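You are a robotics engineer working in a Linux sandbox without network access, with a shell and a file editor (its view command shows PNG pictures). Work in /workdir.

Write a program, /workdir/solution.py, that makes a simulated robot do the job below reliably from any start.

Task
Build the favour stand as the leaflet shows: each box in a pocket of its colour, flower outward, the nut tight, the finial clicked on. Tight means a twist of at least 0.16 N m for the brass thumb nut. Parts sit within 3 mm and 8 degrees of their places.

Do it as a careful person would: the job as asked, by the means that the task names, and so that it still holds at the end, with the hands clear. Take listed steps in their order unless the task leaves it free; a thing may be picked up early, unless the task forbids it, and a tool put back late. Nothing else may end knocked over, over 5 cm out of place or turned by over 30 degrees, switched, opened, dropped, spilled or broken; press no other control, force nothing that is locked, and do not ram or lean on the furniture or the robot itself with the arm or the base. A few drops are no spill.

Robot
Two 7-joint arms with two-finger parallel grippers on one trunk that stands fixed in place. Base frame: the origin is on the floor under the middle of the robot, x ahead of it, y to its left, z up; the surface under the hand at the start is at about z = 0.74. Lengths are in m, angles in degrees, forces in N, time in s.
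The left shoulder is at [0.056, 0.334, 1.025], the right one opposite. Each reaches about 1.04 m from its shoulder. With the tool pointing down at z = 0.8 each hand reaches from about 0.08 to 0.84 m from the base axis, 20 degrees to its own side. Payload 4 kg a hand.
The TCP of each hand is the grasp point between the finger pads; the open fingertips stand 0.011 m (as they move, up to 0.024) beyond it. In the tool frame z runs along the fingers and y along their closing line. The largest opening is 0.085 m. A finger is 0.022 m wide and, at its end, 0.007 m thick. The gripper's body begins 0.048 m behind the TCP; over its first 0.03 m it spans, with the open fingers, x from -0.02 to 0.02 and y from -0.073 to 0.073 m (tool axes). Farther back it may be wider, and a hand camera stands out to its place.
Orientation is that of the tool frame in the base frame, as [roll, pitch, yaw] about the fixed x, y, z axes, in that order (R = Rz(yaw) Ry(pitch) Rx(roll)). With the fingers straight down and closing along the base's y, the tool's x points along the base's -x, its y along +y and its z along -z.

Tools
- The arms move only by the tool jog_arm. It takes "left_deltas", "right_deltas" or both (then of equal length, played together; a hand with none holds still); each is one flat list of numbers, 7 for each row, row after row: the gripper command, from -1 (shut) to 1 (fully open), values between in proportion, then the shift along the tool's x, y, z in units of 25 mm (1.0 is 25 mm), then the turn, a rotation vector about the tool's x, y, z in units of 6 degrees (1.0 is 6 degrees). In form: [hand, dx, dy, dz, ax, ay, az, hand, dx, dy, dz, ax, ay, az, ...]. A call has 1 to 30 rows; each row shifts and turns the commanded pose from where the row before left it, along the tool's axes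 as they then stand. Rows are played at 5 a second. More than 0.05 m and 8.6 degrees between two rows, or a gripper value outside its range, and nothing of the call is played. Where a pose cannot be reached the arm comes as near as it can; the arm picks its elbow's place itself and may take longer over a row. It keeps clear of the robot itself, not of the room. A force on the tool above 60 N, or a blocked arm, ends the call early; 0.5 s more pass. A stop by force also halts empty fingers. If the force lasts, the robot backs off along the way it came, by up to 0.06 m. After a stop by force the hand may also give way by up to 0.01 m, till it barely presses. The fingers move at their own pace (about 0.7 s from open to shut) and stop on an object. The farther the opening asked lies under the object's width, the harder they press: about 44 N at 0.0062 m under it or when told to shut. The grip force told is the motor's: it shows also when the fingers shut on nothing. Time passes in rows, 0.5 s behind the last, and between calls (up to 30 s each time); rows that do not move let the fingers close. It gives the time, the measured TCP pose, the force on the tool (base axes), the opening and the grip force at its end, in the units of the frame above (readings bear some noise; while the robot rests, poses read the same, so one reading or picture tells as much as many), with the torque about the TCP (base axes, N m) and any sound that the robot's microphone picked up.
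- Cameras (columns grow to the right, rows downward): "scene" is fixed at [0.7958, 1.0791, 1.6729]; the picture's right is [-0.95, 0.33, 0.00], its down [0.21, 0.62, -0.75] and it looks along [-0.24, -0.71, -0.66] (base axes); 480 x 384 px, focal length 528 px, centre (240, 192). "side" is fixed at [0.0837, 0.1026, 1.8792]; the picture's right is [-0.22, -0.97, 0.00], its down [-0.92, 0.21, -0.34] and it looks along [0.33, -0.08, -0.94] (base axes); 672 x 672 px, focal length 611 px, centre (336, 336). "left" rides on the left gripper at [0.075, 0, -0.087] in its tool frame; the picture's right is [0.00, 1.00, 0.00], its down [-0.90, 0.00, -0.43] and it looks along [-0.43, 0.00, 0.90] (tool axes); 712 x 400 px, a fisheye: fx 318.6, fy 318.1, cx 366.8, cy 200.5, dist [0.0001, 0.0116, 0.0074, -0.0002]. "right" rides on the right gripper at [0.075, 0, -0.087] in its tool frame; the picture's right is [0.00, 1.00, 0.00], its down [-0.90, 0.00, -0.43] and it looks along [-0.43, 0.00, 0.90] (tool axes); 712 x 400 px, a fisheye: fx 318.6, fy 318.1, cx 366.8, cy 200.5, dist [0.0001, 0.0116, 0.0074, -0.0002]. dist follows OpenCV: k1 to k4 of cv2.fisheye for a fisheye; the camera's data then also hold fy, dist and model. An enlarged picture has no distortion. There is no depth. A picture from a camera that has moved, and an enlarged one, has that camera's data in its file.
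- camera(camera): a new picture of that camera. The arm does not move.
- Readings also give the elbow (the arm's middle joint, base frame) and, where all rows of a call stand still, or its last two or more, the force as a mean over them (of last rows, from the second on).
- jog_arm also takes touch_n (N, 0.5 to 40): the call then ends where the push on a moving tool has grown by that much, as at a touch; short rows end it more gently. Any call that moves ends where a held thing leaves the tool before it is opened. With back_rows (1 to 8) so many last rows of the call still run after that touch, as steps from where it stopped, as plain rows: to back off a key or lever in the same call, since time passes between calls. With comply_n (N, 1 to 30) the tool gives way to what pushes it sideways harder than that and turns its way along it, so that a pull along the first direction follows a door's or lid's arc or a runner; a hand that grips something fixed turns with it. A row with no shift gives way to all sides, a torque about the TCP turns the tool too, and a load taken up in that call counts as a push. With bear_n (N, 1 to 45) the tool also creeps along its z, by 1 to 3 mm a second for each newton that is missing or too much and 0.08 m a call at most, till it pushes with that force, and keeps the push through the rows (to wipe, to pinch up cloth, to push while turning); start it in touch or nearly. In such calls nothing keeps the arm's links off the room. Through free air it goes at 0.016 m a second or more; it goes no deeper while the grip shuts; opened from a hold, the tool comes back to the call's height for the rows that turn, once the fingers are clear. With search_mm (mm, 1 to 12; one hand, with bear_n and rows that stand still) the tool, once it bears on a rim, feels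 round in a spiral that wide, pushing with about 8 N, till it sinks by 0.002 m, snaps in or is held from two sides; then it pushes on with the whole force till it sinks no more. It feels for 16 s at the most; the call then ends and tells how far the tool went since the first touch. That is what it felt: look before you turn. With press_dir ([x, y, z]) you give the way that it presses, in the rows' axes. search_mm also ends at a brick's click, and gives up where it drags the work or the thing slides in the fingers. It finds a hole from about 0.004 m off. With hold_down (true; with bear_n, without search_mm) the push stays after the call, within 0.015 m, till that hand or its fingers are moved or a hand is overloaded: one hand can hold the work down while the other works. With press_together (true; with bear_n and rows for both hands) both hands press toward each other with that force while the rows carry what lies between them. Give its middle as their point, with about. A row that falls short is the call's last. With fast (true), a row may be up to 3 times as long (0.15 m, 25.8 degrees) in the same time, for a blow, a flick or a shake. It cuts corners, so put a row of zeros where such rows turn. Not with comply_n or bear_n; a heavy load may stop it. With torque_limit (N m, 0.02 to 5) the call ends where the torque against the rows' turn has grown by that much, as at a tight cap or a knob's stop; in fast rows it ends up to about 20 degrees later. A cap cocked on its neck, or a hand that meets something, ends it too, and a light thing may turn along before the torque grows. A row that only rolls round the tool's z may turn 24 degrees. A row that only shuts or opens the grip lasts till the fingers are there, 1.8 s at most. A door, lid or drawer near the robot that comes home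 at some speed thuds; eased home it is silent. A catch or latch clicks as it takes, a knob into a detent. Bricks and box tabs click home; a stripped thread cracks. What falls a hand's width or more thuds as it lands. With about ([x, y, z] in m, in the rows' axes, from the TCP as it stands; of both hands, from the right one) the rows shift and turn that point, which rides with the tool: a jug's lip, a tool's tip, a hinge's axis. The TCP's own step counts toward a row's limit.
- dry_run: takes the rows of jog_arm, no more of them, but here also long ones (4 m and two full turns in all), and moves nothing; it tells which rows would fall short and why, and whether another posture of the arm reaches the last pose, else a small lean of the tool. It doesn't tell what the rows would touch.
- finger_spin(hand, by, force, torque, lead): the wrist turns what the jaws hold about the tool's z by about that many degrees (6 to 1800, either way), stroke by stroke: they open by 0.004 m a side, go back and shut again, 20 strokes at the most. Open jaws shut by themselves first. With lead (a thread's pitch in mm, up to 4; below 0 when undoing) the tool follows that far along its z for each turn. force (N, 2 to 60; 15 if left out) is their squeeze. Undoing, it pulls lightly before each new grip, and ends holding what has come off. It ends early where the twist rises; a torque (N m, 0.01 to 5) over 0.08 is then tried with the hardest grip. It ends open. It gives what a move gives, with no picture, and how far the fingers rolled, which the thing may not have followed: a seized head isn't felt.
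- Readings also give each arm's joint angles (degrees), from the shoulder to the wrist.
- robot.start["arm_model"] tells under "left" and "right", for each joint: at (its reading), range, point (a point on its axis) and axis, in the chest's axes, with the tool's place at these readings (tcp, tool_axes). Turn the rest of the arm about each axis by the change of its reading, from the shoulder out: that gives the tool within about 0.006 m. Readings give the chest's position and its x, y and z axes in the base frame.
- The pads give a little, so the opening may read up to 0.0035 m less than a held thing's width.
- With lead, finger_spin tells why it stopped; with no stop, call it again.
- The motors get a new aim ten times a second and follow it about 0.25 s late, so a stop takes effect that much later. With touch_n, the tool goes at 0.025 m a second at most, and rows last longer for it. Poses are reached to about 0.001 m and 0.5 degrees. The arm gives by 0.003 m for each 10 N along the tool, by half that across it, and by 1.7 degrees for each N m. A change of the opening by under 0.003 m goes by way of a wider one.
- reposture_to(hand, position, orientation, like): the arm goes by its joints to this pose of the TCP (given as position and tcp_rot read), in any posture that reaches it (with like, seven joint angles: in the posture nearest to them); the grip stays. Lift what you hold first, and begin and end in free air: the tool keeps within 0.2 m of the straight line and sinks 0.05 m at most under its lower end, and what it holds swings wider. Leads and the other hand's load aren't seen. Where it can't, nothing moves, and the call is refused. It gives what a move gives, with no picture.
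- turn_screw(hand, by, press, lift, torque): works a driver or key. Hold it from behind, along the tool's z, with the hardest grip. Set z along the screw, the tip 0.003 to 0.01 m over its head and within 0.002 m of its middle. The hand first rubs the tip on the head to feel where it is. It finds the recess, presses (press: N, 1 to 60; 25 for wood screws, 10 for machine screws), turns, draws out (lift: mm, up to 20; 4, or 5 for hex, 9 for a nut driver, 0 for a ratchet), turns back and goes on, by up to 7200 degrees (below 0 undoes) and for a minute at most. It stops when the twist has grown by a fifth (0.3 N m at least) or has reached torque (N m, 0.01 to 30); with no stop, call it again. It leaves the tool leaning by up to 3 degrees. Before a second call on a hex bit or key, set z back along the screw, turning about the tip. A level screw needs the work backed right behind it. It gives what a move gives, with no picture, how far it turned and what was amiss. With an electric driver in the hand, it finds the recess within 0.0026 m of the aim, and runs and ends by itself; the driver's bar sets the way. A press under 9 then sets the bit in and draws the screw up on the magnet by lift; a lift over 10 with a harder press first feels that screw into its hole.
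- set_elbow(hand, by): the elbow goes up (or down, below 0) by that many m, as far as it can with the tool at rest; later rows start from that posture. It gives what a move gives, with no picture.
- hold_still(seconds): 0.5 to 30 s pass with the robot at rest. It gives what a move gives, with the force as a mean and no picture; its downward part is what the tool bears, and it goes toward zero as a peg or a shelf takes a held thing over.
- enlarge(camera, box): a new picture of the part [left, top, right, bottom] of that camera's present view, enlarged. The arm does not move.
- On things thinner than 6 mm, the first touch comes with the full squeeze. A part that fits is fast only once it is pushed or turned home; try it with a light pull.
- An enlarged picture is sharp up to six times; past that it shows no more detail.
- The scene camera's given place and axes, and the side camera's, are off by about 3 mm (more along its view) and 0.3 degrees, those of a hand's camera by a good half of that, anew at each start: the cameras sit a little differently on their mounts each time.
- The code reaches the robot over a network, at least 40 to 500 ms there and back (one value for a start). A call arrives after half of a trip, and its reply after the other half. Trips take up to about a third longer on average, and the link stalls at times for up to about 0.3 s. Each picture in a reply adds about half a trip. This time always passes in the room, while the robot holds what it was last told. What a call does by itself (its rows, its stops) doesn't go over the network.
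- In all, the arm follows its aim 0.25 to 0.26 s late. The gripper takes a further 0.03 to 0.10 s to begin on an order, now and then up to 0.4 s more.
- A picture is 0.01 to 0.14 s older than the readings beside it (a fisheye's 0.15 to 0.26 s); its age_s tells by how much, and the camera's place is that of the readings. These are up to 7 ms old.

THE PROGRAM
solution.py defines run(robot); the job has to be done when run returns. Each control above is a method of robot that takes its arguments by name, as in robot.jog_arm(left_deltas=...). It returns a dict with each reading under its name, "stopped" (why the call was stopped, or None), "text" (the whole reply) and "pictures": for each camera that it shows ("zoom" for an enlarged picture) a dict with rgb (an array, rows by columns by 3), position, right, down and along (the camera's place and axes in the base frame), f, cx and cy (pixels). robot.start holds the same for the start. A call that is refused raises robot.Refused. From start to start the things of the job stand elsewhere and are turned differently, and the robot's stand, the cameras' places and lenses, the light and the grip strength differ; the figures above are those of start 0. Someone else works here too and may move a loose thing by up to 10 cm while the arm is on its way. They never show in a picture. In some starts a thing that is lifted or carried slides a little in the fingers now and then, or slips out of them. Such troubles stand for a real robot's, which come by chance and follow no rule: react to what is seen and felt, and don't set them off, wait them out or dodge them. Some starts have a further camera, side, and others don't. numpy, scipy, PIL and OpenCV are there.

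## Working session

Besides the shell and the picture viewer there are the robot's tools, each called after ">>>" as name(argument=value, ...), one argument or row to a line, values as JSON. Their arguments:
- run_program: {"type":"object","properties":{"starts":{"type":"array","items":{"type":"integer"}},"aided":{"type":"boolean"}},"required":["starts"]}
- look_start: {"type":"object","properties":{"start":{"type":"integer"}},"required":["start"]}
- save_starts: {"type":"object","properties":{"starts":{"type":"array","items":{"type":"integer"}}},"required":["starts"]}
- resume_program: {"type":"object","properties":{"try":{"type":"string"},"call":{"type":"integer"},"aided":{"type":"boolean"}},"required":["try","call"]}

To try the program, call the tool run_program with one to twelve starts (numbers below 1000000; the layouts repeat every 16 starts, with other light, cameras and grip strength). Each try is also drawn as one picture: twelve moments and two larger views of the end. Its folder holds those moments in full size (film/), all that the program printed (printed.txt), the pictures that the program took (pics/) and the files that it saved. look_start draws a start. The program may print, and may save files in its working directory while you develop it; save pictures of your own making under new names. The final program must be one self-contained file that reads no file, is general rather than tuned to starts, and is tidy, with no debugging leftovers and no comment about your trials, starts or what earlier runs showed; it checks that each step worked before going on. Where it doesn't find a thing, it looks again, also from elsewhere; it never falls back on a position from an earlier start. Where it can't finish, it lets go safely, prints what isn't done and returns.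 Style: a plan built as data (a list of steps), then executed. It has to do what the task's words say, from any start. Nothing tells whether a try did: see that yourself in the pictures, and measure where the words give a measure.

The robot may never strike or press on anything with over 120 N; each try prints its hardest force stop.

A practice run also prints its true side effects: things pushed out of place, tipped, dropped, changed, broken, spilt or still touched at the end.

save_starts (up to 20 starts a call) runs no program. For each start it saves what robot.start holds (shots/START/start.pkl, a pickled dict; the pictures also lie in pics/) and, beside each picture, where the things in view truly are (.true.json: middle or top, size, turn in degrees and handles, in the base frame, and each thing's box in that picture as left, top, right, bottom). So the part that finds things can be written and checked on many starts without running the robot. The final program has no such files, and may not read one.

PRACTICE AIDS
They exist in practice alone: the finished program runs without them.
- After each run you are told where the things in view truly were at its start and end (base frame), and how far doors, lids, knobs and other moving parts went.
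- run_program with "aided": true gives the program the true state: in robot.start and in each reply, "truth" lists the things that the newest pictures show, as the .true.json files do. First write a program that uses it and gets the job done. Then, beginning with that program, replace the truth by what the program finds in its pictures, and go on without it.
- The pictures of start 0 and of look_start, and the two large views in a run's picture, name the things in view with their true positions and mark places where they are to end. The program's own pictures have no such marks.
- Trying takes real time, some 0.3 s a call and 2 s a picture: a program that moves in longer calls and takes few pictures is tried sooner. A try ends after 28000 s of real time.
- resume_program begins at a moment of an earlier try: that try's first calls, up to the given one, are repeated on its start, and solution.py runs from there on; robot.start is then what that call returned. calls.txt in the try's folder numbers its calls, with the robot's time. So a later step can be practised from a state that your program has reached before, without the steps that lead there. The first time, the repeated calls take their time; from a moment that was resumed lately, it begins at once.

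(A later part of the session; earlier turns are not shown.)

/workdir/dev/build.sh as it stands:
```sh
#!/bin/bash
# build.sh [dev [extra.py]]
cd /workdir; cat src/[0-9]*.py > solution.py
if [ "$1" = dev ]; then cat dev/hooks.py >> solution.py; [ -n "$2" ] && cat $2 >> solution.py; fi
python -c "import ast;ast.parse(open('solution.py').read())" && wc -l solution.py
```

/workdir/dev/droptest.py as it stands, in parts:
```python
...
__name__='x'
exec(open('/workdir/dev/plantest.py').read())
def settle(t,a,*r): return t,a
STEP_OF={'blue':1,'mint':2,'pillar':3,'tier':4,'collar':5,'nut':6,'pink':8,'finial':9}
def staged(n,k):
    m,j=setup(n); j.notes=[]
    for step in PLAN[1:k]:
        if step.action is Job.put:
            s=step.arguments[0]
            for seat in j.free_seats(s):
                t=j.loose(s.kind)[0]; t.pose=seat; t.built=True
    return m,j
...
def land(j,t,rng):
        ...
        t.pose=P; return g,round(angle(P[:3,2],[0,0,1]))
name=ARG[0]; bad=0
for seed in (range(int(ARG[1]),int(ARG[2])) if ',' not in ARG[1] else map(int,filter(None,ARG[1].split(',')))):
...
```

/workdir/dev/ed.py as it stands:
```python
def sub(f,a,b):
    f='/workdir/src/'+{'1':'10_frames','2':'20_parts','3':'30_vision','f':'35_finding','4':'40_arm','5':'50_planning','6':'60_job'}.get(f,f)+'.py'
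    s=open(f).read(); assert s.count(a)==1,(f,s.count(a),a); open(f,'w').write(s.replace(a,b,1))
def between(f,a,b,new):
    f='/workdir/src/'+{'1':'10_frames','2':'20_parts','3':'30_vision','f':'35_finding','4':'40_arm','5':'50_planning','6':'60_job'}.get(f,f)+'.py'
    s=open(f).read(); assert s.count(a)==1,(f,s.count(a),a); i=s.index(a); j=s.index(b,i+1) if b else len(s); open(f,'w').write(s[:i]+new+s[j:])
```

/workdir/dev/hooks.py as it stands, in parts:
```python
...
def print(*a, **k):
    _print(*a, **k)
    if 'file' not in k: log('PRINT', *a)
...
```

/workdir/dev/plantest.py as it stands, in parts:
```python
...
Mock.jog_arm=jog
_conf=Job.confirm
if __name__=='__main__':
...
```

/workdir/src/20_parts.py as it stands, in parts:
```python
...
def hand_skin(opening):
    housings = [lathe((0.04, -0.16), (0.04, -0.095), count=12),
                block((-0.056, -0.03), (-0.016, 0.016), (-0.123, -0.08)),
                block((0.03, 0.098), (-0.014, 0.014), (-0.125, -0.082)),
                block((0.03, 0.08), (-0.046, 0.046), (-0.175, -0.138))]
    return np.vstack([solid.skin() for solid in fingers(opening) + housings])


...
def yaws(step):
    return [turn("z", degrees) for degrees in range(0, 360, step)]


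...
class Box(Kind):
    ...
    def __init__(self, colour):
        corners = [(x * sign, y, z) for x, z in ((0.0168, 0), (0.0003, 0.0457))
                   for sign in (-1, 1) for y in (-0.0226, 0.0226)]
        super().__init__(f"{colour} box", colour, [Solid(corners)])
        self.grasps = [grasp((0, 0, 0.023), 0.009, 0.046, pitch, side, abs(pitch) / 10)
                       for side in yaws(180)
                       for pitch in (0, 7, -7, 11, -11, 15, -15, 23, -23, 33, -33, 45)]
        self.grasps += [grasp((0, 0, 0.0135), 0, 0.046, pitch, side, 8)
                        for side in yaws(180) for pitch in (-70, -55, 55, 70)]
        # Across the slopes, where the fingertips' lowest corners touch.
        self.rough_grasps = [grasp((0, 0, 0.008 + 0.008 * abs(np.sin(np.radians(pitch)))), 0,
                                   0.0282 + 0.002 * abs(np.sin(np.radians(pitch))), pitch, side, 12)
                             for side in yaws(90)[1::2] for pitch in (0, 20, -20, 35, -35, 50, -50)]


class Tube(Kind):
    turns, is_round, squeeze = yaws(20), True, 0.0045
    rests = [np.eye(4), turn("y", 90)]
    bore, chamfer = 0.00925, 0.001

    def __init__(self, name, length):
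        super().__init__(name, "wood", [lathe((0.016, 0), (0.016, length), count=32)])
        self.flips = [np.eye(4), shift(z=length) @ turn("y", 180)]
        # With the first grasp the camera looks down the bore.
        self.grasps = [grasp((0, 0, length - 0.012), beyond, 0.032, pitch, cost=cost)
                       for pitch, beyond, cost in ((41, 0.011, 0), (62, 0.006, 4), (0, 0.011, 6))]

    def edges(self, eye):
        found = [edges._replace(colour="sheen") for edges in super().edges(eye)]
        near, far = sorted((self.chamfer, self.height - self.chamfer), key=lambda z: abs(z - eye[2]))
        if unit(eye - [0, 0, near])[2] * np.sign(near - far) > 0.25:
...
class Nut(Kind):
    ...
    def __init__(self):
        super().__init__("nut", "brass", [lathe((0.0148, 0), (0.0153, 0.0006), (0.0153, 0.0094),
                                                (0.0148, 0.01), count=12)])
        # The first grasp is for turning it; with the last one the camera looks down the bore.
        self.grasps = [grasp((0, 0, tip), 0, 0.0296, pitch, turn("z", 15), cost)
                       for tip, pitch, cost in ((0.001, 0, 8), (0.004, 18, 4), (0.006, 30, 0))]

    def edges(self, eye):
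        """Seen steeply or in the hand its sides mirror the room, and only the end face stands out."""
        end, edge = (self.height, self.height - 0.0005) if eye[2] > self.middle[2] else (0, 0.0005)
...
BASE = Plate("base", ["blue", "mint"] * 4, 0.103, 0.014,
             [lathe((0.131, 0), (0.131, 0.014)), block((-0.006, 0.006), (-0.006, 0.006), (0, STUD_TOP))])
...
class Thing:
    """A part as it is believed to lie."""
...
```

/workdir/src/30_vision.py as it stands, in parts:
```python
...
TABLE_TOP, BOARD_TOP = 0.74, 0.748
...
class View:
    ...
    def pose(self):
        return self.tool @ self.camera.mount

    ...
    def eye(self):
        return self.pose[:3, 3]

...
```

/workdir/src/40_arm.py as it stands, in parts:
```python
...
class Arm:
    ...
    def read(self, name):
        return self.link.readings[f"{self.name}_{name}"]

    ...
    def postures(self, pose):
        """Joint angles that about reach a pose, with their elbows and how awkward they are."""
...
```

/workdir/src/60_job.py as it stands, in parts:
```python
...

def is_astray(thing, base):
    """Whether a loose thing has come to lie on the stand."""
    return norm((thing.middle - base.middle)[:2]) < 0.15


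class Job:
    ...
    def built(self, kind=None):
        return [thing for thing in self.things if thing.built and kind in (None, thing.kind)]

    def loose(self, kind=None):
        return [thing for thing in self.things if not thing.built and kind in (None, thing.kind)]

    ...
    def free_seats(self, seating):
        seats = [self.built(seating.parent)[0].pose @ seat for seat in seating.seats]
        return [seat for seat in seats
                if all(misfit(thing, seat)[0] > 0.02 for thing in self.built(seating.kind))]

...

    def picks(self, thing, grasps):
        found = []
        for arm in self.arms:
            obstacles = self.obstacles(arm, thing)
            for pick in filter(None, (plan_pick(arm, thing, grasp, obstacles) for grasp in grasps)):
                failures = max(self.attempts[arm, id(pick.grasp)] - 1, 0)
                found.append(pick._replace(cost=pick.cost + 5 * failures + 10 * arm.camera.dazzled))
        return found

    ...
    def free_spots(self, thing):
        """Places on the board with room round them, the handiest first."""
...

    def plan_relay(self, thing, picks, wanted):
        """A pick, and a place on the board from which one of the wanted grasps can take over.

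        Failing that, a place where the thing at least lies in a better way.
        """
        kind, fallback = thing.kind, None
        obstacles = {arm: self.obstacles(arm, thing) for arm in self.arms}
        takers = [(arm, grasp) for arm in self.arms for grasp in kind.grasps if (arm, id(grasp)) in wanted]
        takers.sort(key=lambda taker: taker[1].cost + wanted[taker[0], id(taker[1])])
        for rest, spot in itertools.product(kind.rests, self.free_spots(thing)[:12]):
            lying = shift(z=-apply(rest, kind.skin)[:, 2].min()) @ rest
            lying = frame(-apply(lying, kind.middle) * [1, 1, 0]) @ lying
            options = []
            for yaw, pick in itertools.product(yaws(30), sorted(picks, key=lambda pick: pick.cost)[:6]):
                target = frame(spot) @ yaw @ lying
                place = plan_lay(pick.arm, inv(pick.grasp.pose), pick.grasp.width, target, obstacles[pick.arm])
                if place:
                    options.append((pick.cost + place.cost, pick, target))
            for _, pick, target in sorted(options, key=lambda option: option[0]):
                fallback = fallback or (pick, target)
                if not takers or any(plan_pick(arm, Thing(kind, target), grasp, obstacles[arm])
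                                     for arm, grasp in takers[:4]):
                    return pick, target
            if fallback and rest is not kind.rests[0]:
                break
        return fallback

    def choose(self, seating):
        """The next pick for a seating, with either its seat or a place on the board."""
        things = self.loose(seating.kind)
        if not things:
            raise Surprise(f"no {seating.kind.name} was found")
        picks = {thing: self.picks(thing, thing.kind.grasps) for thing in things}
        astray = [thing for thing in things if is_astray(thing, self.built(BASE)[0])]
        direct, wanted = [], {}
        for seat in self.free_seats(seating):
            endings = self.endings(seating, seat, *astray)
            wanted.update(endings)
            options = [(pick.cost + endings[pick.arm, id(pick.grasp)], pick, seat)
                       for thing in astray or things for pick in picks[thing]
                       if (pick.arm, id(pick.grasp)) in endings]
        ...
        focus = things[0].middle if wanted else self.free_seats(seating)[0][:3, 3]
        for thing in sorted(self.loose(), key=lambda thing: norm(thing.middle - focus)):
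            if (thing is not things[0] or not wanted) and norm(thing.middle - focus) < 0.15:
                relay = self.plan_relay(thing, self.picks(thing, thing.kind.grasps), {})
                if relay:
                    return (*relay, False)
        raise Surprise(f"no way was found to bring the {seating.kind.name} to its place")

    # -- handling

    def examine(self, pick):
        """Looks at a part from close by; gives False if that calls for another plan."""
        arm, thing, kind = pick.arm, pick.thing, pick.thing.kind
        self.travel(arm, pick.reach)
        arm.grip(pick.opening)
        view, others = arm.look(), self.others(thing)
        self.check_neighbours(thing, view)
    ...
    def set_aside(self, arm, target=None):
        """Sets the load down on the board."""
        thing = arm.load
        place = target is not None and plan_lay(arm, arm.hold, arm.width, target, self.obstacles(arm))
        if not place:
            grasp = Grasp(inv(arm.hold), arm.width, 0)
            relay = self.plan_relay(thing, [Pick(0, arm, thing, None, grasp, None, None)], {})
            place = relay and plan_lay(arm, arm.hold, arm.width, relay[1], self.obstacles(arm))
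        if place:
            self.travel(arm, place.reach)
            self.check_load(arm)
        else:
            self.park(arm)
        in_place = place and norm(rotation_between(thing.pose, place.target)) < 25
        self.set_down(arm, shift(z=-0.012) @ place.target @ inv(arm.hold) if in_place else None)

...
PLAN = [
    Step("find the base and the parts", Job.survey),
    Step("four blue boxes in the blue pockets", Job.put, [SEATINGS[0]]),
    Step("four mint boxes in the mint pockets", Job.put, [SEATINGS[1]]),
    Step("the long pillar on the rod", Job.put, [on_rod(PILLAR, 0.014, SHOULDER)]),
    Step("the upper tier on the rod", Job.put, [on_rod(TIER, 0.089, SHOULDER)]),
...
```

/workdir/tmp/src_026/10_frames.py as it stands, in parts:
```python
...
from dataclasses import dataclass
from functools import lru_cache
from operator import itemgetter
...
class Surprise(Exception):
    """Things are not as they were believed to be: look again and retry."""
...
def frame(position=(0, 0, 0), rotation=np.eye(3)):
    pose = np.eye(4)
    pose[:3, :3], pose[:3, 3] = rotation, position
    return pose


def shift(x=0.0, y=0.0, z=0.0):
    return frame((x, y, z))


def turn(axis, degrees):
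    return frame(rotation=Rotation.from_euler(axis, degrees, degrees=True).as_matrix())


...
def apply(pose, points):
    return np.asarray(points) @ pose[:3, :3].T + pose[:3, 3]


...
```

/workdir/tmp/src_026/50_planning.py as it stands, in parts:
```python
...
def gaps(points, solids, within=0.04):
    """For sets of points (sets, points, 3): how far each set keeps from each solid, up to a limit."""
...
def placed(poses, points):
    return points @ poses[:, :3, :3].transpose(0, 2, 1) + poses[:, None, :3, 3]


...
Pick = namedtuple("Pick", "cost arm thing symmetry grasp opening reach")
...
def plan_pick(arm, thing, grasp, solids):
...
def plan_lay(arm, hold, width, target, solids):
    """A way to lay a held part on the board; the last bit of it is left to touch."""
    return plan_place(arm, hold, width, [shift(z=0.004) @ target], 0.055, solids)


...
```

```bash
cd /workdir; sed -n 95,305p src/35_finding.py
```

```text
        guess = Thing(kind, shift(z=z) @ best_place(responses))
        tilt = 0.05 if kind is BASE else 6
        found.append(refit(guess, views, known, (0.006, 0.006, tilt / 1000 + 0.0005), (tilt, tilt, 5)))
    plate, agreed = max(found, key=lambda pair: pair[1])
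    return plate if agreed > (0.3 if kind is BASE else 0.65) else None


def leans(kind, tumbled):
    """The ways a kind may lean: as it rests, or any way at all."""
    sides = yaws(360 if kind.is_round else 45)
    anyhow = [turn("y", lean) @ side for lean in (30, 60, 90, 120, 150) for side in sides]
    return anyhow if tumbled else kind.rests


def guesses(kinds, centre, views, images, tumbled):
    """For each kind and lean, the pose near a point whose silhouettes cover the most of the colour."""
    span = np.arange(-0.016, 0.017, 0.002)
    places = centre + np.array(list(itertools.product(span, span, 1.5 * span)))
    windows = []
    for view, image in zip(views, images):
        middle, pixel = view.project(centre), view.pixel_size(centre)
        half = int(0.08 / pixel)
        window = sample(image, middle + np.indices((2 * half + 1,) * 2).T - half)
        if window[half - 10:half + 11, half - 10:half + 11, 1].mean() > 0.4:
            windows.append((pixel, view, window[..., 0].copy(), view.project(places) - middle + half))
    windows = sorted(windows, key=lambda entry: entry[0])[:6]

    def best_cover(kind, attitude):
        cover, attitude = np.zeros(len(places), np.float32), attitude @ frame(-kind.middle)
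        for pixel, view, window, spots in windows:
            reach = int(1.3 * kind.radius / pixel) + 1
            shape = np.zeros((2 * reach + 1,) * 2, np.float32)
            for solid in kind.solids:
                corners = view.project(np.vstack([centre, centre + apply(attitude, solid.corners)]))
                corners = np.round((corners[1:] - corners[0] + reach) * 16).astype(np.int32)
                cv2.fillConvexPoly(shape, cv2.convexHull(corners), 1.0, shift=4)
            response = cv2.matchTemplate(window, shape, cv2.TM_CCORR)
            cover += sample(response, spots[None] - reach)[0] * pixel
        return cover.max(), Thing(kind, frame(places[cover.argmax()]) @ attitude)

    scored = [max((best_cover(kind, yaw @ lean)
                   for yaw in yaws(360 if kind.is_round and lean[2, 2] > 0.99 else 15)), key=itemgetter(0))
              for kind in kinds for lean in leans(kind, tumbled)]
    return [thing for cover, thing in sorted(scored, key=itemgetter(0), reverse=True) if cover > 0]


def colour_share(thing, views, others):
    """How much of what is seen of a thing has its colour; None if too little is seen."""
    solids = [solid for other in others for solid in other.solids]
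    shares = []
    for view in views:
        solid = thing.kind.solids[-1].at(thing.pose)
        points = solid.centre + 0.7 * outline("", solid, view.eye).outward
        points = points[view.sees(points, solids) & view.is_legible(points)]
        if len(points):
            shares += list(sample(view.mask(thing.kind.colour), view.project(points)[None])[0])
    return np.mean(shares) if len(shares) >= 10 else None


def face_flower(box, views, others):
    """Turns a box's pose about if the views show its flower on the other slope."""
    solids = [solid for other in others for solid in other.solids]
    score = 0
    for sign, face in ((1, box.pose @ Box.flower), (-1, box.pose @ turn("z", 180) @ Box.flower)):
        points = apply(face, np.vstack([circle(0.004, 0.002, 8), circle(0.014, 0, 8)]))
        for view in views:
            facing = unit(view.eye - face[:3, 3]) @ face[:3, 2]
            if facing > 0.15 and view.sees(points[:8], solids).all():
                colours = norm(sample(view.tint, view.project(points)[None])[0] - view.camera.white, axis=1)
                paleness = 1 - colours[:8].mean() / np.median(colours[8:])
                score += sign * np.clip(paleness - 0.3, -0.3, 0.3) * (facing / view.pixel_size(face[:3, 3])) ** 2
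    if score < 0:
        box.pose = box.pose @ turn("z", 180)
    return score >= 0


def may_be_propped(thing, others, board):
    """Whether the board's rim or another thing is near enough to hold a thing at a slant."""
    skin = apply(thing.pose, thing.kind.skin)
    beyond_rim = (abs(skin[:, :2] - board[:2]) - BOARD_HALF).max(1)
    return beyond_rim.min() < 0.011 and beyond_rim.max() > -0.005 or any(
        solid.distance(skin).min() < 0.005 for other in others for solid in other.solids)


def settle(thing, agreed, views, others, board):
    """The thing laid flat on the table or the board, if it has to be or the views agree as well with that."""
    kind, up = thing.kind, thing.pose[2, :3]
    ups = [(flip @ yaw)[:3, :3] @ rest[2, :3]
           for rest, flip, yaw in itertools.product(kind.rests[:2], kind.flips, kind.turns)]
    resting = min(ups, key=lambda other: angle(up, other))
    level = Rotation.align_vectors([0, 0, 1], thing.pose[:3, :3] @ resting)[0].as_matrix()
    pose = frame(thing.middle, level @ thing.pose[:3, :3]) @ frame(-kind.middle)
    lowest = apply(pose, kind.skin)[:, 2].min() - kind.standoff * abs(resting[2])
    top = min((TABLE_TOP, BOARD_TOP), key=lambda z: abs(z - lowest))
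    must = abs(resting[2]) > 0.99 and not may_be_propped(thing, others, board)
    if angle(up, resting) < (35 if must else 20) and abs(top - lowest) < 0.005:
        flat = refit(Thing(kind, shift(z=top - lowest) @ pose), views, others,
                     (0.004, 0.004, 0.0002), (0.05, 0.05, 8), FINE)
        if flat[1] > agreed - (0.25 if must else 0.04):
            return flat[0], max(flat[1], agreed)
    return thing, agreed


def backdrops(kind, others):
    """The boxes and pockets in front of which a part's edges cannot be made out."""
    return patches_of([other for other in others if not other.kind.is_round], kind.colour)


def veiled(view, solids):
    """A view of which the places that show the solids are not used."""
    view = copy(view)
    view.screen = view.screen + [Solid(view.eye + 0.05 * (solid.corners - view.eye) / norm(solid.centre - view.eye))
                                 for solid in solids]
    return view


def find_in_hand(thing, tool, view, others):
    """A copy of a held thing, and how well the view supports it.

    It may have slid between the pads: mostly downward, and round their normal.
    """
    kind, normal = thing.kind, tool[:3, 1]
    level = unit(np.cross(normal, [0, 0, 1]))
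    pads = frame(apply(tool, (0, 0, 0.012)), np.column_stack([level, normal, np.cross(level, normal)]))
    views = [veiled(view, backdrops(kind, others) + view.screen)]  # the pads mirror its colour
    leaning = 0.1 if kind in (NUT, FINIAL) else 1  # their outlines hide how they lean

    def fitted(pose, play, reaches):
        result = fit([Thing(kind, pose)], views, [], pads, (0.0007 * play, 0.001, 0.0025 * play),
                     (1, 3 * play * leaning, 2), reaches)
        return Thing(kind, result.motion @ pose), result.support

    seen, agreed = fitted(thing.pose, 1, COARSE[1:])
    if agreed < 0.88:
        pitches = leaning * np.array([0, -6, 6, -13, 13, -24, 24])
        slid = max((fitted(pads @ shift(x, 0, z) @ turn("y", pitch) @ inv(pads) @ thing.pose, 1.5, COARSE[1:])
                    for x, z, pitch in itertools.product((0, -0.006, 0.006), (0, -0.007, -0.014), pitches)),
                   key=itemgetter(1))
        if slid[1] > agreed + 0.08:
            seen, agreed = slid
    if isinstance(kind, Box):
        face_flower(seen, [view], [])
    return fitted(seen.pose, 1 + leaning, (0.002, 0.001, 0.0005, 0.0003))


def is_borne(thing, others):
    """Whether a thing rests on the table, on the board or on another thing."""
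    skin = apply(thing.pose, thing.kind.skin)
    lowest = skin[:, 2].min()
    return lowest > TABLE_TOP - 0.007 and (lowest < BOARD_TOP + 0.006 or any(
        solid.distance(skin).min() < 0.004 for other in others for solid in other.solids))


def identify(kinds, centre, views, images, known):
    """The loose thing of one of the kinds that lies at a point, and how sure that is."""
    best, agreed, merit = None, 0, 0
    for tumbled in (False, True):
        for guess in guesses(kinds, centre, views, images, tumbled)[:4]:
            thing, score = refit(guess, views, known, [0.006] * 3, [15] * 3)
            score -= 0.15 * (not is_borne(thing, known))
            upright = abs(thing.pose[2, 2]) > 0.94
            if score + 0.04 * upright > merit:
                best, agreed, merit = thing, score, score + 0.04 * upright
        if best is None or agreed > 0.85:
            break
    if best is None or (colour_share(best, views, known) or 0) < 0.45:
        return None, 0
    return best, agreed


def find_loose(wanted, views, known, board):
    """Looks for parts of one colour; wanted tells how many of each kind are to be found."""
    colour, found = next(iter(wanted)).colour, []
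    area = [block((-0.21, 0.5), (-0.69, 0.69), (0, 0.87)).at(frame(board))]
    area += [lathe((0.1, 0), (0.1, 0.2)).at(thing.pose) for thing in known if thing.kind is BASE]
    heights = np.array([0.748, 0.76, 0.775, 0.79, 0.81, 0.835, 0.86, 0.885, 0.91, 0.935])
    images = [evidence(view, colour, known) for view in views]
    votes = np.dstack([cv2.GaussianBlur(plan_view(views, images, z), (0, 0), 1.8) for z in heights])
    peaks = np.argwhere((votes == maximum_filter(votes, (9, 9, 5))) & (votes > 0))
    rows, columns, levels = peaks[np.argsort(-votes[tuple(peaks.T)])].T
    centres = np.column_stack([XS[rows], YS[columns], heights[levels].clip(min=0.76)])
    for centre in centres[np.min([part.distance(centres) for part in area], axis=0) <= 0][:14]:
        if any(norm(centre - thing.middle) < 0.025 for thing, _ in found):
            continue
        others = known + [thing for thing, _ in found]
        thing, agreed = identify(list(wanted), centre, views, images, others)
        if agreed > 0.6 and all(norm(thing.middle - other.middle) > 0.018 for other in others):
            found.append(settle(thing, agreed, views, others, board))
            images = [evidence(view, colour, others + [thing]) for view in views]
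    found.sort(key=lambda pair: -pair[1])
    return [thing for kind, count in wanted.items()
            for thing in [thing for thing, _ in found if thing.kind is kind][:count]]


def find_parts(views, known, board):
    """All loose parts of the kit that are not among the known things."""
    things = list(known)
    if not any(thing.kind is TIER for thing in things):
        things += filter(None, [find_plate(TIER, views, things, (0.745, 0.77, 0.8, 0.835, 0.87, 0.9))])
    for colour in ("brass", "blue", "mint", "pink", "wood"):
        wanted = {kind: count - sum(thing.kind is kind for thing in things)
                  for kind, count in KIT.items() if kind.colour == colour}
        wanted = {kind: count for kind, count in wanted.items() if count}
        if wanted:
            things += find_loose(wanted, views, things, board)
    for thing in things[len(known):]:
        if isinstance(thing.kind, Box):
            face_flower(thing, views, [other for other in things if other is not thing])
    return things[len(known):]
```

```bash
cd /workdir; cp -r src tmp/src_030; cat dev/ed.py; cat > tmp/e1.py <<'EOF'
from ed import *
sub('2','''                       for pitch, beyond, cost in ((41, 0.011, 0), (62, 0.006, 4), (0, 0.011, 6))]
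''','''                       for pitch, beyond, cost in ((41, 0.011, 0), (62, 0.006, 4), (0, 0.011, 6))]
        self.rough_grasps = [grasp((0, 0, z), 0.007, 0.032, pitch, cost=10)
                             for z in (length - 0.008, length / 2) for pitch in (-115, -90, -62, 90, 115)]
        self.rough_grasps += [grasp(self.middle, 0.007, length, 0, turn("x", 90), 14)]
''')
sub('2','''                       for tip, pitch, cost in ((0.001, 0, 8), (0.004, 18, 4), (0.006, 30, 0))]
''','''                       for tip, pitch, cost in ((0.001, 0, 8), (0.004, 18, 4), (0.006, 30, 0))]
        self.rough_grasps = [grasp((-0.005 * np.sign(pitch), 0, 0.009), 0, 0.0296, pitch, cost=10)
                             ._replace() for pitch in (-50, 50)]
''') if 0 else None
between('6','    def plan_relay(','    # -- handling','''    def plan_relay(self, thing, picks, wanted):
        """A pick, and a place on the board from which one of the wanted grasps can take over.

        Failing that, a place where the thing at least lies in a better way or has more room.
        """
        kind, fallback = thing.kind, None
        obstacles = {arm: self.obstacles(arm, thing) for arm in self.arms}
        takers = [(arm, grasp) for arm in self.arms for grasp in kind.grasps if (arm, id(grasp)) in wanted]
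        takers.sort(key=lambda taker: taker[1].cost + wanted[taker[0], id(taker[1])])
        picks = sorted(picks, key=lambda pick: pick.cost)[:8]
        for rest, spot in itertools.product(kind.rests + [None], self.free_spots(thing)[:12]):
            options = []
            for pick in picks:
                lying = laid(kind, thing.pose @ pick.symmetry if rest is None else rest)
                for target in (frame(spot) @ yaw @ lying for yaw in yaws(30)):
                    place = plan_lay(pick.arm, inv(pick.grasp.pose), pick.grasp.width, target, obstacles[pick.arm])
                    if place:
                        options.append((pick.cost + place.cost, pick, target))
            for _, pick, target in sorted(options, key=itemgetter(0)):
                fallback = fallback or (pick, target)
                if not takers or any(plan_pick(arm, Thing(kind, target), grasp, obstacles[arm])
                                     for arm, grasp in takers[:4]):
                    return pick, target
            if fallback and rest is not kind.rests[0]:
                break
        return fallback

    def any_picks(self, thing, *ignored):
        return self.picks(thing, thing.kind.grasps, *ignored) or self.picks(thing, thing.kind.rough_grasps, *ignored)

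    def make_room(self, place, is_enough, but=None):
        """A relay for a loose thing that is in the way at a place.

        is_enough tells whether there would be room without the things that it is given.
        """
        def distance(thing):
            return min(solid.distance(place) for solid in thing.solids)

        near = sorted((thing for thing in self.loose() if thing is not but and distance(thing) < 0.15), key=distance)
        groups = itertools.chain(([thing] for thing in near), (near[:count] for count in range(2, len(near) + 1)))
        for thing in itertools.chain.from_iterable(group for group in groups if is_enough(*group)):
            if relay := self.plan_relay(thing, self.any_picks(thing), {}):
                return relay
        return None

    def choose(self, seating):
        """The next pick for a seating, with either its seat or a place on the board."""
        things, seats = self.loose(seating.kind), self.free_seats(seating)
        if not things:
            raise Surprise(f"no {seating.kind.name} was found")
        picks = {thing: self.picks(thing, thing.kind.grasps) for thing in things}
        astray = [thing for thing in things if is_astray(thing, self.built(BASE)[0])]
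        direct, wanted = [], {}
        for seat in seats:
            endings = self.endings(seating, seat, *astray)
            wanted.update(endings)
            options = [(pick.cost + endings[pick.arm, id(pick.grasp)], pick, seat)
                       for thing in astray or things for pick in picks[thing]
                       if (pick.arm, id(pick.grasp)) in endings]
            if options:
                direct.append(min(options, key=itemgetter(0)))
        if direct:  # the hardest seat first, while there is still a choice of parts
            _, pick, seat = max(direct, key=itemgetter(0))
            return pick, seat, True
        things.sort(key=lambda thing: min([pick.cost for pick in picks[thing]] + [np.inf]))
        if wanted:
            relays = itertools.chain(
                (self.plan_relay(thing, self.any_picks(thing), wanted) for thing in things),
                (self.make_room(thing.middle, partial(self.any_picks, thing), but=thing) for thing in things))
        else:
            relays = (self.make_room(seat[:3, 3], partial(self.endings, seating, seat, *astray)) for seat in seats)
        for relay in filter(None, relays):
            return (*relay, False)
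        raise Surprise(f"no way was found to bring the {seating.kind.name} to its place")

''')
sub('6','''    def picks(self, thing, grasps):
        found = []
        for arm in self.arms:
            obstacles = self.obstacles(arm, thing)''','''    def picks(self, thing, grasps, *ignored):
        found = []
        for arm in self.arms:
            obstacles = self.obstacles(arm, thing, *ignored)''')
sub('6','''def is_astray(''','''def laid(kind, attitude):
    """The pose in which a part, turned like this, lies on the floor with its middle over the origin."""
    lowest = apply(attitude, kind.skin)[:, 2].min()
    return frame(-np.append(apply(attitude, kind.middle)[:2], lowest)) @ attitude


def is_astray(''')
sub('6','Pick(0, arm, thing, None, grasp, None, None)','Pick(0, arm, thing, np.eye(4), grasp, None, None)')
sub('1','from functools import lru_cache','from functools import lru_cache, partial')
EOF
PYTHONPATH=dev dev/py tmp/e1.py; dev/build.sh dev; (dev/py dev/droptest.py pillar 0 40 > tmp/d1.txt 2>&1 &  dev/py dev/droptest.py pink 0 30 > tmp/d2.txt 2>&1; wait); cat tmp/d1.txt tmp/d2.txt | cut -c1-220
```

```text
def sub(f,a,b):
    f='/workdir/src/'+{'1':'10_frames','2':'20_parts','3':'30_vision','f':'35_finding','4':'40_arm','5':'50_planning','6':'60_job'}.get(f,f)+'.py'
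    s=open(f).read(); assert s.count(a)==1,(f,s.count(a),a); open(f,'w').write(s.replace(a,b,1))
def between(f,a,b,new):
    f='/workdir/src/'+{'1':'10_frames','2':'20_parts','3':'30_vision','f':'35_finding','4':'40_arm','5':'50_planning','6':'60_job'}.get(f,f)+'.py'
    s=open(f).read(); assert s.count(a)==1,(f,s.count(a),a); i=s.index(a); j=s.index(b,i+1) if b else len(s); open(f,'w').write(s[:i]+new+s[j:])
2149 solution.py
1 pillar [ 0.073 -0.174  0.764] r 0.184 tilt 90 gap 1 upper tier 0 pilR4:11>RELAY pilL9:19>RELAY pilL9:17>RELAY pilL4:18>RELAY pilL4:18>RELAY pilR4:20>RELAY FAIL the long pillar would not go i 17s
10 pillar [ 0.04  -0.327  0.764] r 0.326 tilt 90 gap 2 upper tier 0 pilL0:46 FAIL the left arm has no free way 8s
13 pillar [-0.038 -0.461  0.756] r 0.467 tilt 90 gap 19 pink box 0 pilR9:18>RELAY pilR9:18>RELAY pilR4:18>RELAY pilR4:18>RELAY pilL4:20>RELAY pilL4:18>RELAY FAIL the long pillar would not go i 17s
16 pillar [ 0.199 -0.351  0.756] r 0.354 tilt 90 gap 50 upper tier 0 pilR4:13>RELAY pilR4:18>RELAY pilR9:18>RELAY pilR9:18>RELAY pilL4:19>RELAY pilL4:18>RELAY FAIL the long pillar would not go i 15s
19 pillar [ 0.119 -0.144  0.764] r 0.173 tilt 90 gap 10 mint box 1 pilR9:11>RELAY pilR4:18>RELAY pilR4:18>RELAY pilL9:19>RELAY pilL9:18>RELAY pilL4:19>RELAY FAIL the long pillar would not go i 16s
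20 pillar [ 0.123 -0.519  0.756] r 0.525 tilt 90 gap 21 pink box 0 pilR9:12>RELAY pilL9:18>RELAY pilL9:17>RELAY pilL4:18>RELAY pilL4:18>RELAY pilR4:20>RELAY FAIL the long pillar would not go i 15s
22 pillar [ 0.074 -0.137  0.764] r 0.147 tilt 90 gap 12 blue box 1 pilL13:18>RELAY pilL9:19>RELAY pilL9:17>RELAY pilL4:17>RELAY pilL4:17>RELAY pilR4:20>RELAY FAIL the long pillar would not go i 13s
32 pillar [ 0.118 -0.062  0.778] r 0.054 tilt 90 gap 2 blue box 1  FAIL no way was found to bring the  4s
37 pillar [ 0.183 -0.233  0.756] r 0.253 tilt 90 gap 24 upper tier 0 pilR4:23>RELAY pilL4:19>RELAY pilL4:17>RELAY pilL9:18>RELAY pilL9:18>RELAY pilR4:20>RELAY FAIL the long pillar would not go i 16s
39 pillar [-0.006 -0.151  0.764] r 0.15 tilt 90 gap 12 blue box 1 pilR13:16>RELAY pilR4:19>RELAY pilR4:18>RELAY pilR9:18>RELAY pilR9:18>RELAY pilL9:20>RELAY FAIL the long pillar would not go i 17s
pillar bad 10
2 pink [0.053 0.059 0.785] r 0.068 tilt 0 gap 2 mint box 1  FAIL no way was found to bring the  2s
4 pink [-0.06  -0.492  0.748] r 0.496 tilt 110 gap 50 blue box 1 pinR31:14>RELAY FAIL the right arm has no free way 14s
5 pink [-0.026 -0.204  0.756] r 0.249 tilt 110 gap 50 mint box 1  FAIL no way was found to bring the  0s
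8 pink [-0.025  0.094  0.771] r 0.16 tilt 90 gap 25 mint box 1  FAIL no way was found to bring the  0s
9 pink [-0.105 -0.171  0.756] r 0.211 tilt 110 gap 50 mint box 1  FAIL no way was found to bring the  1s
14 pink [ 0.026 -0.029  0.785] r 0.03 tilt 0 gap 1 long pillar 1  FAIL no way was found to bring the  2s
18 pink [-0.035  0.01   0.77 ] r 0.056 tilt 110 gap 9 blue box 1  FAIL no way was found to bring the  1s
20 pink [-0.154  0.091  0.771] r 0.2 tilt 90 gap 50 mint box 1  FAIL no way was found to bring the  1s
22 pink [0.03  0.045 0.785] r 0.045 tilt 0 gap 1 long pillar 1  FAIL no way was found to bring the  1s
23 pink [-0.061 -0.161  0.756] r 0.178 tilt 110 gap 30 mint box 1  FAIL no way was found to bring the  1s
28 pink [-0.069 -0.258  0.771] r 0.273 tilt 90 gap 16 finial 0  FAIL no way was found to bring the  0s
29 pink [-0.132 -0.082  0.756] r 0.177 tilt 110 gap 31 mint box 1  FAIL no way was found to bring the  0s
pink bad 12
```

```bash
cd /workdir; cat > tmp/dt.py <<'EOF'
import sys
src=open('/workdir/dev/droptest.py').read()
exec(src[:src.index("name=ARG[0]")])
def case(name,seed):
    rng=np.random.default_rng(seed); n=seed%16; k=STEP_OF[name]; m,j=staged(n,k); s=PLAN[k].arguments[0]
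    for seat in j.free_seats(s)[1:]:
        t=j.loose(s.kind)[rng.integers(len(j.loose(s.kind)))]; t.pose=seat; t.built=True
    t=j.loose(s.kind)[0]; g,tilt=land(j,t,rng); return j,t,s
EOF
cat > tmp/t1.py <<'EOF'
exec(open('/workdir/tmp/dt.py').read())
for name,seed in (('pink',5),('pink',9),('pink',8),('pillar',16)):
    j,t,s=case(name,seed); k=t.kind
    print(name,seed,t.middle,'spots',len(j.free_spots(t)),j.free_spots(t)[:3])
    for i,g in enumerate(k.grasps+k.rough_grasps):
        best=None
        for f,y in itertools.product(k.flips,k.turns):
            tool=t.pose@f@y@g.pose
            if tool[2,2]<-0.3:
                gp=gaps(placed(tool[None],hand_skin(round(g.width+0.016,3))),j.obstacles(j.arms[0],t)).min()
                if best is None or gp>best[0]: best=(gp,tool[2,2],[bool(a.postures(tool)) and round(a.postures(tool)[2].min(),1) for a in j.arms],[plan_pick(a,t,g,j.obstacles(a,t)) is not None for a in j.arms])
        if best: print('  ',i,round(best[0]*1e3,1),round(best[1],2),best[2:])
EOF
dev/py tmp/t1.py
```

```text
pink 5 [ 0.518 -0.168  0.756] spots 102 [array([0.429, 0.036, 0.748]), array([0.429, 0.076, 0.748]), array([0.429, 0.115, 0.748])]
   11 -32.9 -0.42 ([False, False], [False, False])
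   26 -9.8 -0.57 ([False, False], [False, False])
   27 6.7 -0.77 ([False, np.float64(1.0)], [False, False])
   28 6.7 -0.77 ([False, np.float64(3.8)], [False, False])
   29 4.2 -0.57 ([False, False], [False, False])
pink 9 [ 0.291 -0.179  0.756] spots 86 [array([0.434, 0.229, 0.748]), array([0.396, 0.229, 0.748]), array([0.473, 0.229, 0.748])]
   11 -32.9 -0.42 ([np.float64(1.4), np.float64(0.0)], [False, False])
   26 -1.8 -0.57 ([np.float64(1.5), np.float64(0.0)], [False, False])
   27 6.7 -0.77 ([np.float64(0.6), np.float64(0.4)], [False, False])
   28 6.7 -0.77 ([np.float64(0.0), np.float64(1.0)], [False, False])
   29 4.2 -0.57 ([np.float64(0.5), np.float64(2.2)], [False, False])
pink 8 [ 0.519 -0.014  0.771] spots 102 [array([0.429, 0.011, 0.748]), array([ 0.429, -0.029,  0.748]), array([0.429, 0.05 , 0.748])]
   33 -25.5 -0.34 ([False, False], [False, False])
   35 -3.2 -0.57 ([False, False], [False, False])
   37 -0.5 -0.77 ([np.float64(0.6), False], [False, False])
   41 -9.9 -0.34 ([False, False], [False, False])
   43 -4.2 -0.57 ([False, False], [False, False])
   45 -2.2 -0.77 ([np.float64(0.6), False], [False, False])
pillar 16 [ 0.691 -0.363  0.756] spots 53 [array([ 0.377, -0.051,  0.748]), array([ 0.377, -0.091,  0.748]), array([ 0.415, -0.13 ,  0.748])]
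   0 -5.3 -0.66 ([False, np.float64(0.3)], [False, False])
   1 7.4 -0.88 ([False, False], [False, False])
   3 6.9 -0.91 ([False, np.float64(0.0)], [False, True])
   4 11.1 -1.0 ([False, np.float64(0.0)], [False, True])
   5 6.5 -0.88 ([False, False], [False, False])
   6 11.1 -1.0 ([False, np.float64(0.0)], [False, True])
   7 6.9 -0.91 ([False, np.float64(0.0)], [False, True])
   8 6.9 -0.91 ([False, False], [False, True])
   9 6.4 -1.0 ([False, np.float64(0.0)], [False, True])
   10 6.5 -0.88 ([False, np.float64(0.0)], [False, True])
   11 6.4 -1.0 ([False, np.float64(0.0)], [False, True])
   12 6.9 -0.91 ([False, False], [False, True])
   13 7.2 -0.98 ([False, np.float64(0.0)], [False, True])
```

```bash
cd /workdir; cat > tmp/e1.py <<'EOF'
from ed import *
between('6','    def plan_relay(','    def any_picks','''    def plan_relay(self, thing, picks, takers=()):
        """A pick, and a place on the board from which one of the takers (arm, grasp) can take over.

        Failing that, a place where the thing at least lies in a better way or has more room.
        """
        kind, fallback = thing.kind, None
        obstacles = {arm: self.obstacles(arm, thing) for arm in self.arms}
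        picks, spots = sorted(picks, key=lambda pick: pick.cost)[:8], self.free_spots(thing)[:12]
        for rest in kind.rests + [None]:  # in the end, as it lies now
            for spot in spots:
                options = []
                for pick, yaw in itertools.product(picks, yaws(30)):
                    target = frame(spot) @ yaw @ laid(kind, thing.pose @ pick.symmetry if rest is None else rest)
                    place = plan_lay(pick.arm, inv(pick.grasp.pose), pick.grasp.width, target, obstacles[pick.arm])
                    if place:
                        options.append((pick.cost + place.cost, pick, target))
                for _, pick, target in sorted(options, key=itemgetter(0))[:24]:
                    fallback = fallback or (pick, target)
                    if not takers or any(plan_pick(arm, Thing(kind, target), grasp, obstacles[arm])
                                         for arm, grasp in takers):
                        return pick, target
            if fallback:
                break
        return fallback

''')
sub('6','self.any_picks(thing), {})','self.any_picks(thing))')
sub('6','grasp, None, None)], {})','grasp, None, None)])')
sub('6','''        things, seats = self.loose(seating.kind), self.free_seats(seating)
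        if not things:
            raise Surprise(f"no {seating.kind.name} was found")
        picks = {thing: self.picks(thing, thing.kind.grasps) for thing in things}''','''        kind, things, seats = seating.kind, self.loose(seating.kind), self.free_seats(seating)
        if not things:
            raise Surprise(f"no {kind.name} was found")
        picks = {thing: self.picks(thing, kind.grasps) for thing in things}''')
sub('6','''            relays = itertools.chain(
                (self.plan_relay(thing, self.any_picks(thing), wanted) for thing in things),
''','''            takers = list(itertools.product(self.arms, kind.grasps))
            best = sorted(((arm, grasp) for arm, grasp in takers if (arm, id(grasp)) in wanted),
                          key=lambda taker: taker[1].cost + wanted[taker[0], id(taker[1])])[:4]
            relays = itertools.chain(
                (self.plan_relay(thing, picks[thing], best) for thing in things),
                (self.plan_relay(thing, self.picks(thing, kind.rough_grasps), takers) for thing in things),
''')
sub('6','bring the {seating.kind.name} to its place','bring the {kind.name} to its place')
sub('2','''                             for side in yaws(90)[1::2] for pitch in (0, 20, -20, 35, -35, 50, -50)]
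''','''                             for side in yaws(90)[1::2] for pitch in (0, 20, -20, 35, -35, 50, -50)]
        # For a box that has fallen on a slope, and for one that stands on an end.
        self.rough_grasps += [grasp((0, 0, 0.0135), 0.004, 0.046, pitch, side, 20)
                              for side in yaws(180) for pitch in (-130, -110, -90, 90, 110, 130)]
        self.rough_grasps += [grasp((0, 0, 0.006), 0, 0.0336, pitch, side, 20)
                              for side in yaws(90)[1::2] for pitch in (-115, -90, -70, 70, 90, 115)]
''')
EOF
PYTHONPATH=dev dev/py tmp/e1.py; dev/build.sh dev; (dev/py dev/droptest.py pillar 0 40 > tmp/d1.txt 2>&1 &  dev/py dev/droptest.py pink 0 30 > tmp/d2.txt 2>&1; wait); cat tmp/d1.txt tmp/d2.txt | cut -c1-220
```

```text
2156 solution.py
1 pillar [ 0.073 -0.174  0.764] r 0.184 tilt 90 gap 1 upper tier 0 pilR4:11>RELAY pilL9:19>RELAY pilL9:17>RELAY pilL4:18>RELAY pilL4:18>RELAY pilR4:20>RELAY FAIL the long pillar would not go i 16s
10 pillar [ 0.04  -0.327  0.764] r 0.326 tilt 90 gap 2 upper tier 0 pilL0:46 FAIL the left arm has no free way 8s
13 pillar [-0.038 -0.461  0.756] r 0.467 tilt 90 gap 19 pink box 0 pilR9:18>RELAY pilR9:18>RELAY pilR4:18>RELAY pilR4:18>RELAY pilL4:20>RELAY pilL4:18>RELAY FAIL the long pillar would not go i 18s
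16 pillar [ 0.199 -0.351  0.756] r 0.354 tilt 90 gap 50 upper tier 0 pilR4:13>RELAY pilR4:18>RELAY pilR9:18>RELAY pilR9:18>RELAY pilL4:19>RELAY pilL4:18>RELAY FAIL the long pillar would not go i 15s
19 pillar [ 0.119 -0.144  0.764] r 0.173 tilt 90 gap 10 mint box 1 pilR9:11>RELAY pilR4:18>RELAY pilR4:18>RELAY pilL9:19>RELAY pilL9:18>RELAY pilL4:19>RELAY FAIL the long pillar would not go i 15s
20 pillar [ 0.123 -0.519  0.756] r 0.525 tilt 90 gap 21 pink box 0 pilR9:12>RELAY pilL9:18>RELAY pilL9:17>RELAY pilL4:18>RELAY pilL4:18>RELAY pilR4:20>RELAY FAIL the long pillar would not go i 15s
22 pillar [ 0.074 -0.137  0.764] r 0.147 tilt 90 gap 12 blue box 1 pilL13:18>RELAY pilL9:19>RELAY pilL9:17>RELAY pilL4:17>RELAY pilL4:17>RELAY pilR4:20>RELAY FAIL the long pillar would not go i 14s
32 pillar [ 0.118 -0.062  0.778] r 0.054 tilt 90 gap 2 blue box 1  FAIL no way was found to bring the  4s
37 pillar [ 0.183 -0.233  0.756] r 0.253 tilt 90 gap 24 upper tier 0 pilR4:23>RELAY pilL4:19>RELAY pilL4:17>RELAY pilL9:18>RELAY pilL9:18>RELAY pilR4:20>RELAY FAIL the long pillar would not go i 16s
39 pillar [-0.006 -0.151  0.764] r 0.15 tilt 90 gap 12 blue box 1 pilR13:16>RELAY pilR4:19>RELAY pilR4:18>RELAY pilR9:18>RELAY pilR9:18>RELAY pilL9:20>RELAY FAIL the long pillar would not go i 18s
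pillar bad 10
2 pink [0.053 0.059 0.785] r 0.068 tilt 0 gap 2 mint box 1  FAIL no way was found to bring the  2s
4 pink [-0.06  -0.492  0.748] r 0.496 tilt 110 gap 50 blue box 1 pinR31:14>RELAY FAIL the right arm has no free way 14s
5 pink [-0.026 -0.204  0.756] r 0.249 tilt 110 gap 50 mint box 1 pinR50:21>RELAY pinR50:29>RELAY pinL50:30>RELAY pinL50:29>RELAY pinR53:31>RELAY pinR53:30>RELAY pinL53:31>RELAY pinL53:29>RELAY pinL53:34>RELAY pinR53:36>R
8 pink [-0.025  0.094  0.771] r 0.16 tilt 90 gap 25 mint box 1 pinR62:22>RELAY pinL45:15>RELAY pinR13:5  8s
9 pink [-0.105 -0.171  0.756] r 0.211 tilt 110 gap 50 mint box 1 pinL53:24>RELAY pinL53:29>RELAY pinL50:32>RELAY pinL50:29>RELAY pinL50:34>RELAY pinR53:34>RELAY pinR53:29>RELAY pinR50:32>RELAY pinR50:31>RELAY pinL53:37>R
14 pink [ 0.026 -0.029  0.785] r 0.03 tilt 0 gap 1 long pillar 1  FAIL no way was found to bring the  1s
18 pink [-0.035  0.01   0.77 ] r 0.056 tilt 110 gap 9 blue box 1  FAIL no way was found to bring the  1s
20 pink [-0.154  0.091  0.771] r 0.2 tilt 90 gap 50 mint box 1 pinL61:21>RELAY(8s) pinL37:21>RELAY pinL0:4  11s
22 pink [0.03  0.045 0.785] r 0.045 tilt 0 gap 1 long pillar 1  FAIL no way was found to bring the  1s
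23 pink [-0.061 -0.161  0.756] r 0.178 tilt 110 gap 30 mint box 1 pinR56:22>RELAY pinR56:29>RELAY pinL47:31>RELAY pinL47:29>RELAY pinL56:31>RELAY pinL56:30>RELAY pinR47:31>RELAY pinR47:30>RELAY pinR47:35>RELAY pinL56:35>
28 pink [-0.069 -0.258  0.771] r 0.273 tilt 90 gap 16 finial 0 pinR64:21>RELAY pinL65:21>RELAY(8s) pinR43:22>RELAY pinL12:2  16s
29 pink [-0.132 -0.082  0.756] r 0.177 tilt 110 gap 31 mint box 1 pinR47:22>RELAY pinR47:29>RELAY pinR56:32>RELAY pinR56:29>RELAY pinL47:31>RELAY pinL47:30>RELAY pinL56:33>RELAY pinL56:29>RELAY pinL56:34>RELAY pinR47:35>
pink bad 9
```

```bash
cd /workdir; python3 - <<'EOF'
f='/workdir/dev/plantest.py'; s=open(f).read()
s=s.replace("_conf=Job.confirm","""_sd=Job.set_down
def sd(s,arm,goal=None):
    t=arm.load; low=apply(t.pose,t.kind.skin)[:,2].min()
    if goal is not None: goal=shift(z=BOARD_TOP+t.kind.standoff-apply(goal@arm.hold,t.kind.skin)[:,2].min())@goal
    _sd(s,arm,goal)
Job.set_down=sd""")
open(f,'w').write(s)
EOF
(dev/py dev/droptest.py pillar 0 40 > tmp/d1.txt 2>&1 &  dev/py dev/droptest.py pink 0 30 > tmp/d2.txt 2>&1; wait); cat tmp/d1.txt tmp/d2.txt | cut -c1-220
```

```text
10 pillar [ 0.04  -0.327  0.764] r 0.326 tilt 90 gap 2 upper tier 0 pilL0:46 FAIL the left arm has no free way 9s
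32 pillar [ 0.118 -0.062  0.778] r 0.054 tilt 90 gap 2 blue box 1  FAIL no way was found to bring the  4s
pillar bad 2
2 pink [0.053 0.059 0.785] r 0.068 tilt 0 gap 2 mint box 1  FAIL no way was found to bring the  2s
4 pink [-0.06  -0.492  0.748] r 0.496 tilt 110 gap 50 blue box 1 pinR31:14>RELAY FAIL the right arm has no free way 15s
5 pink [-0.026 -0.204  0.756] r 0.249 tilt 110 gap 50 mint box 1 pinR50:21>RELAY pinL28:30>RELAY pinL29:14>RELAY pinL15:3  6s
8 pink [-0.025  0.094  0.771] r 0.16 tilt 90 gap 25 mint box 1 pinR62:22>RELAY(6s) pinL43:14>RELAY pinR13:2  9s
9 pink [-0.105 -0.171  0.756] r 0.211 tilt 110 gap 50 mint box 1 pinL53:24>RELAY pinR27:33>RELAY FAIL the right arm has no free way 19s
14 pink [ 0.026 -0.029  0.785] r 0.03 tilt 0 gap 1 long pillar 1  FAIL no way was found to bring the  2s
18 pink [-0.035  0.01   0.77 ] r 0.056 tilt 110 gap 9 blue box 1  FAIL no way was found to bring the  1s
20 pink [-0.154  0.091  0.771] r 0.2 tilt 90 gap 50 mint box 1 pinL61:21>RELAY(9s) pinL37:20>RELAY pinL0:4  12s
22 pink [0.03  0.045 0.785] r 0.045 tilt 0 gap 1 long pillar 1  FAIL no way was found to bring the  1s
23 pink [-0.061 -0.161  0.756] r 0.178 tilt 110 gap 30 mint box 1 pinR56:22>RELAY pinL25:17>RELAY pinL12:2  5s
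28 pink [-0.069 -0.258  0.771] r 0.273 tilt 90 gap 16 finial 0 pinR64:21>RELAY pinL65:21>RELAY(8s) pinR43:20>RELAY pinL12:1  15s
29 pink [-0.132 -0.082  0.756] r 0.177 tilt 110 gap 31 mint box 1 pinR47:22>RELAY pinL31:19>RELAY pinR12:1  7s
pink bad 6
```

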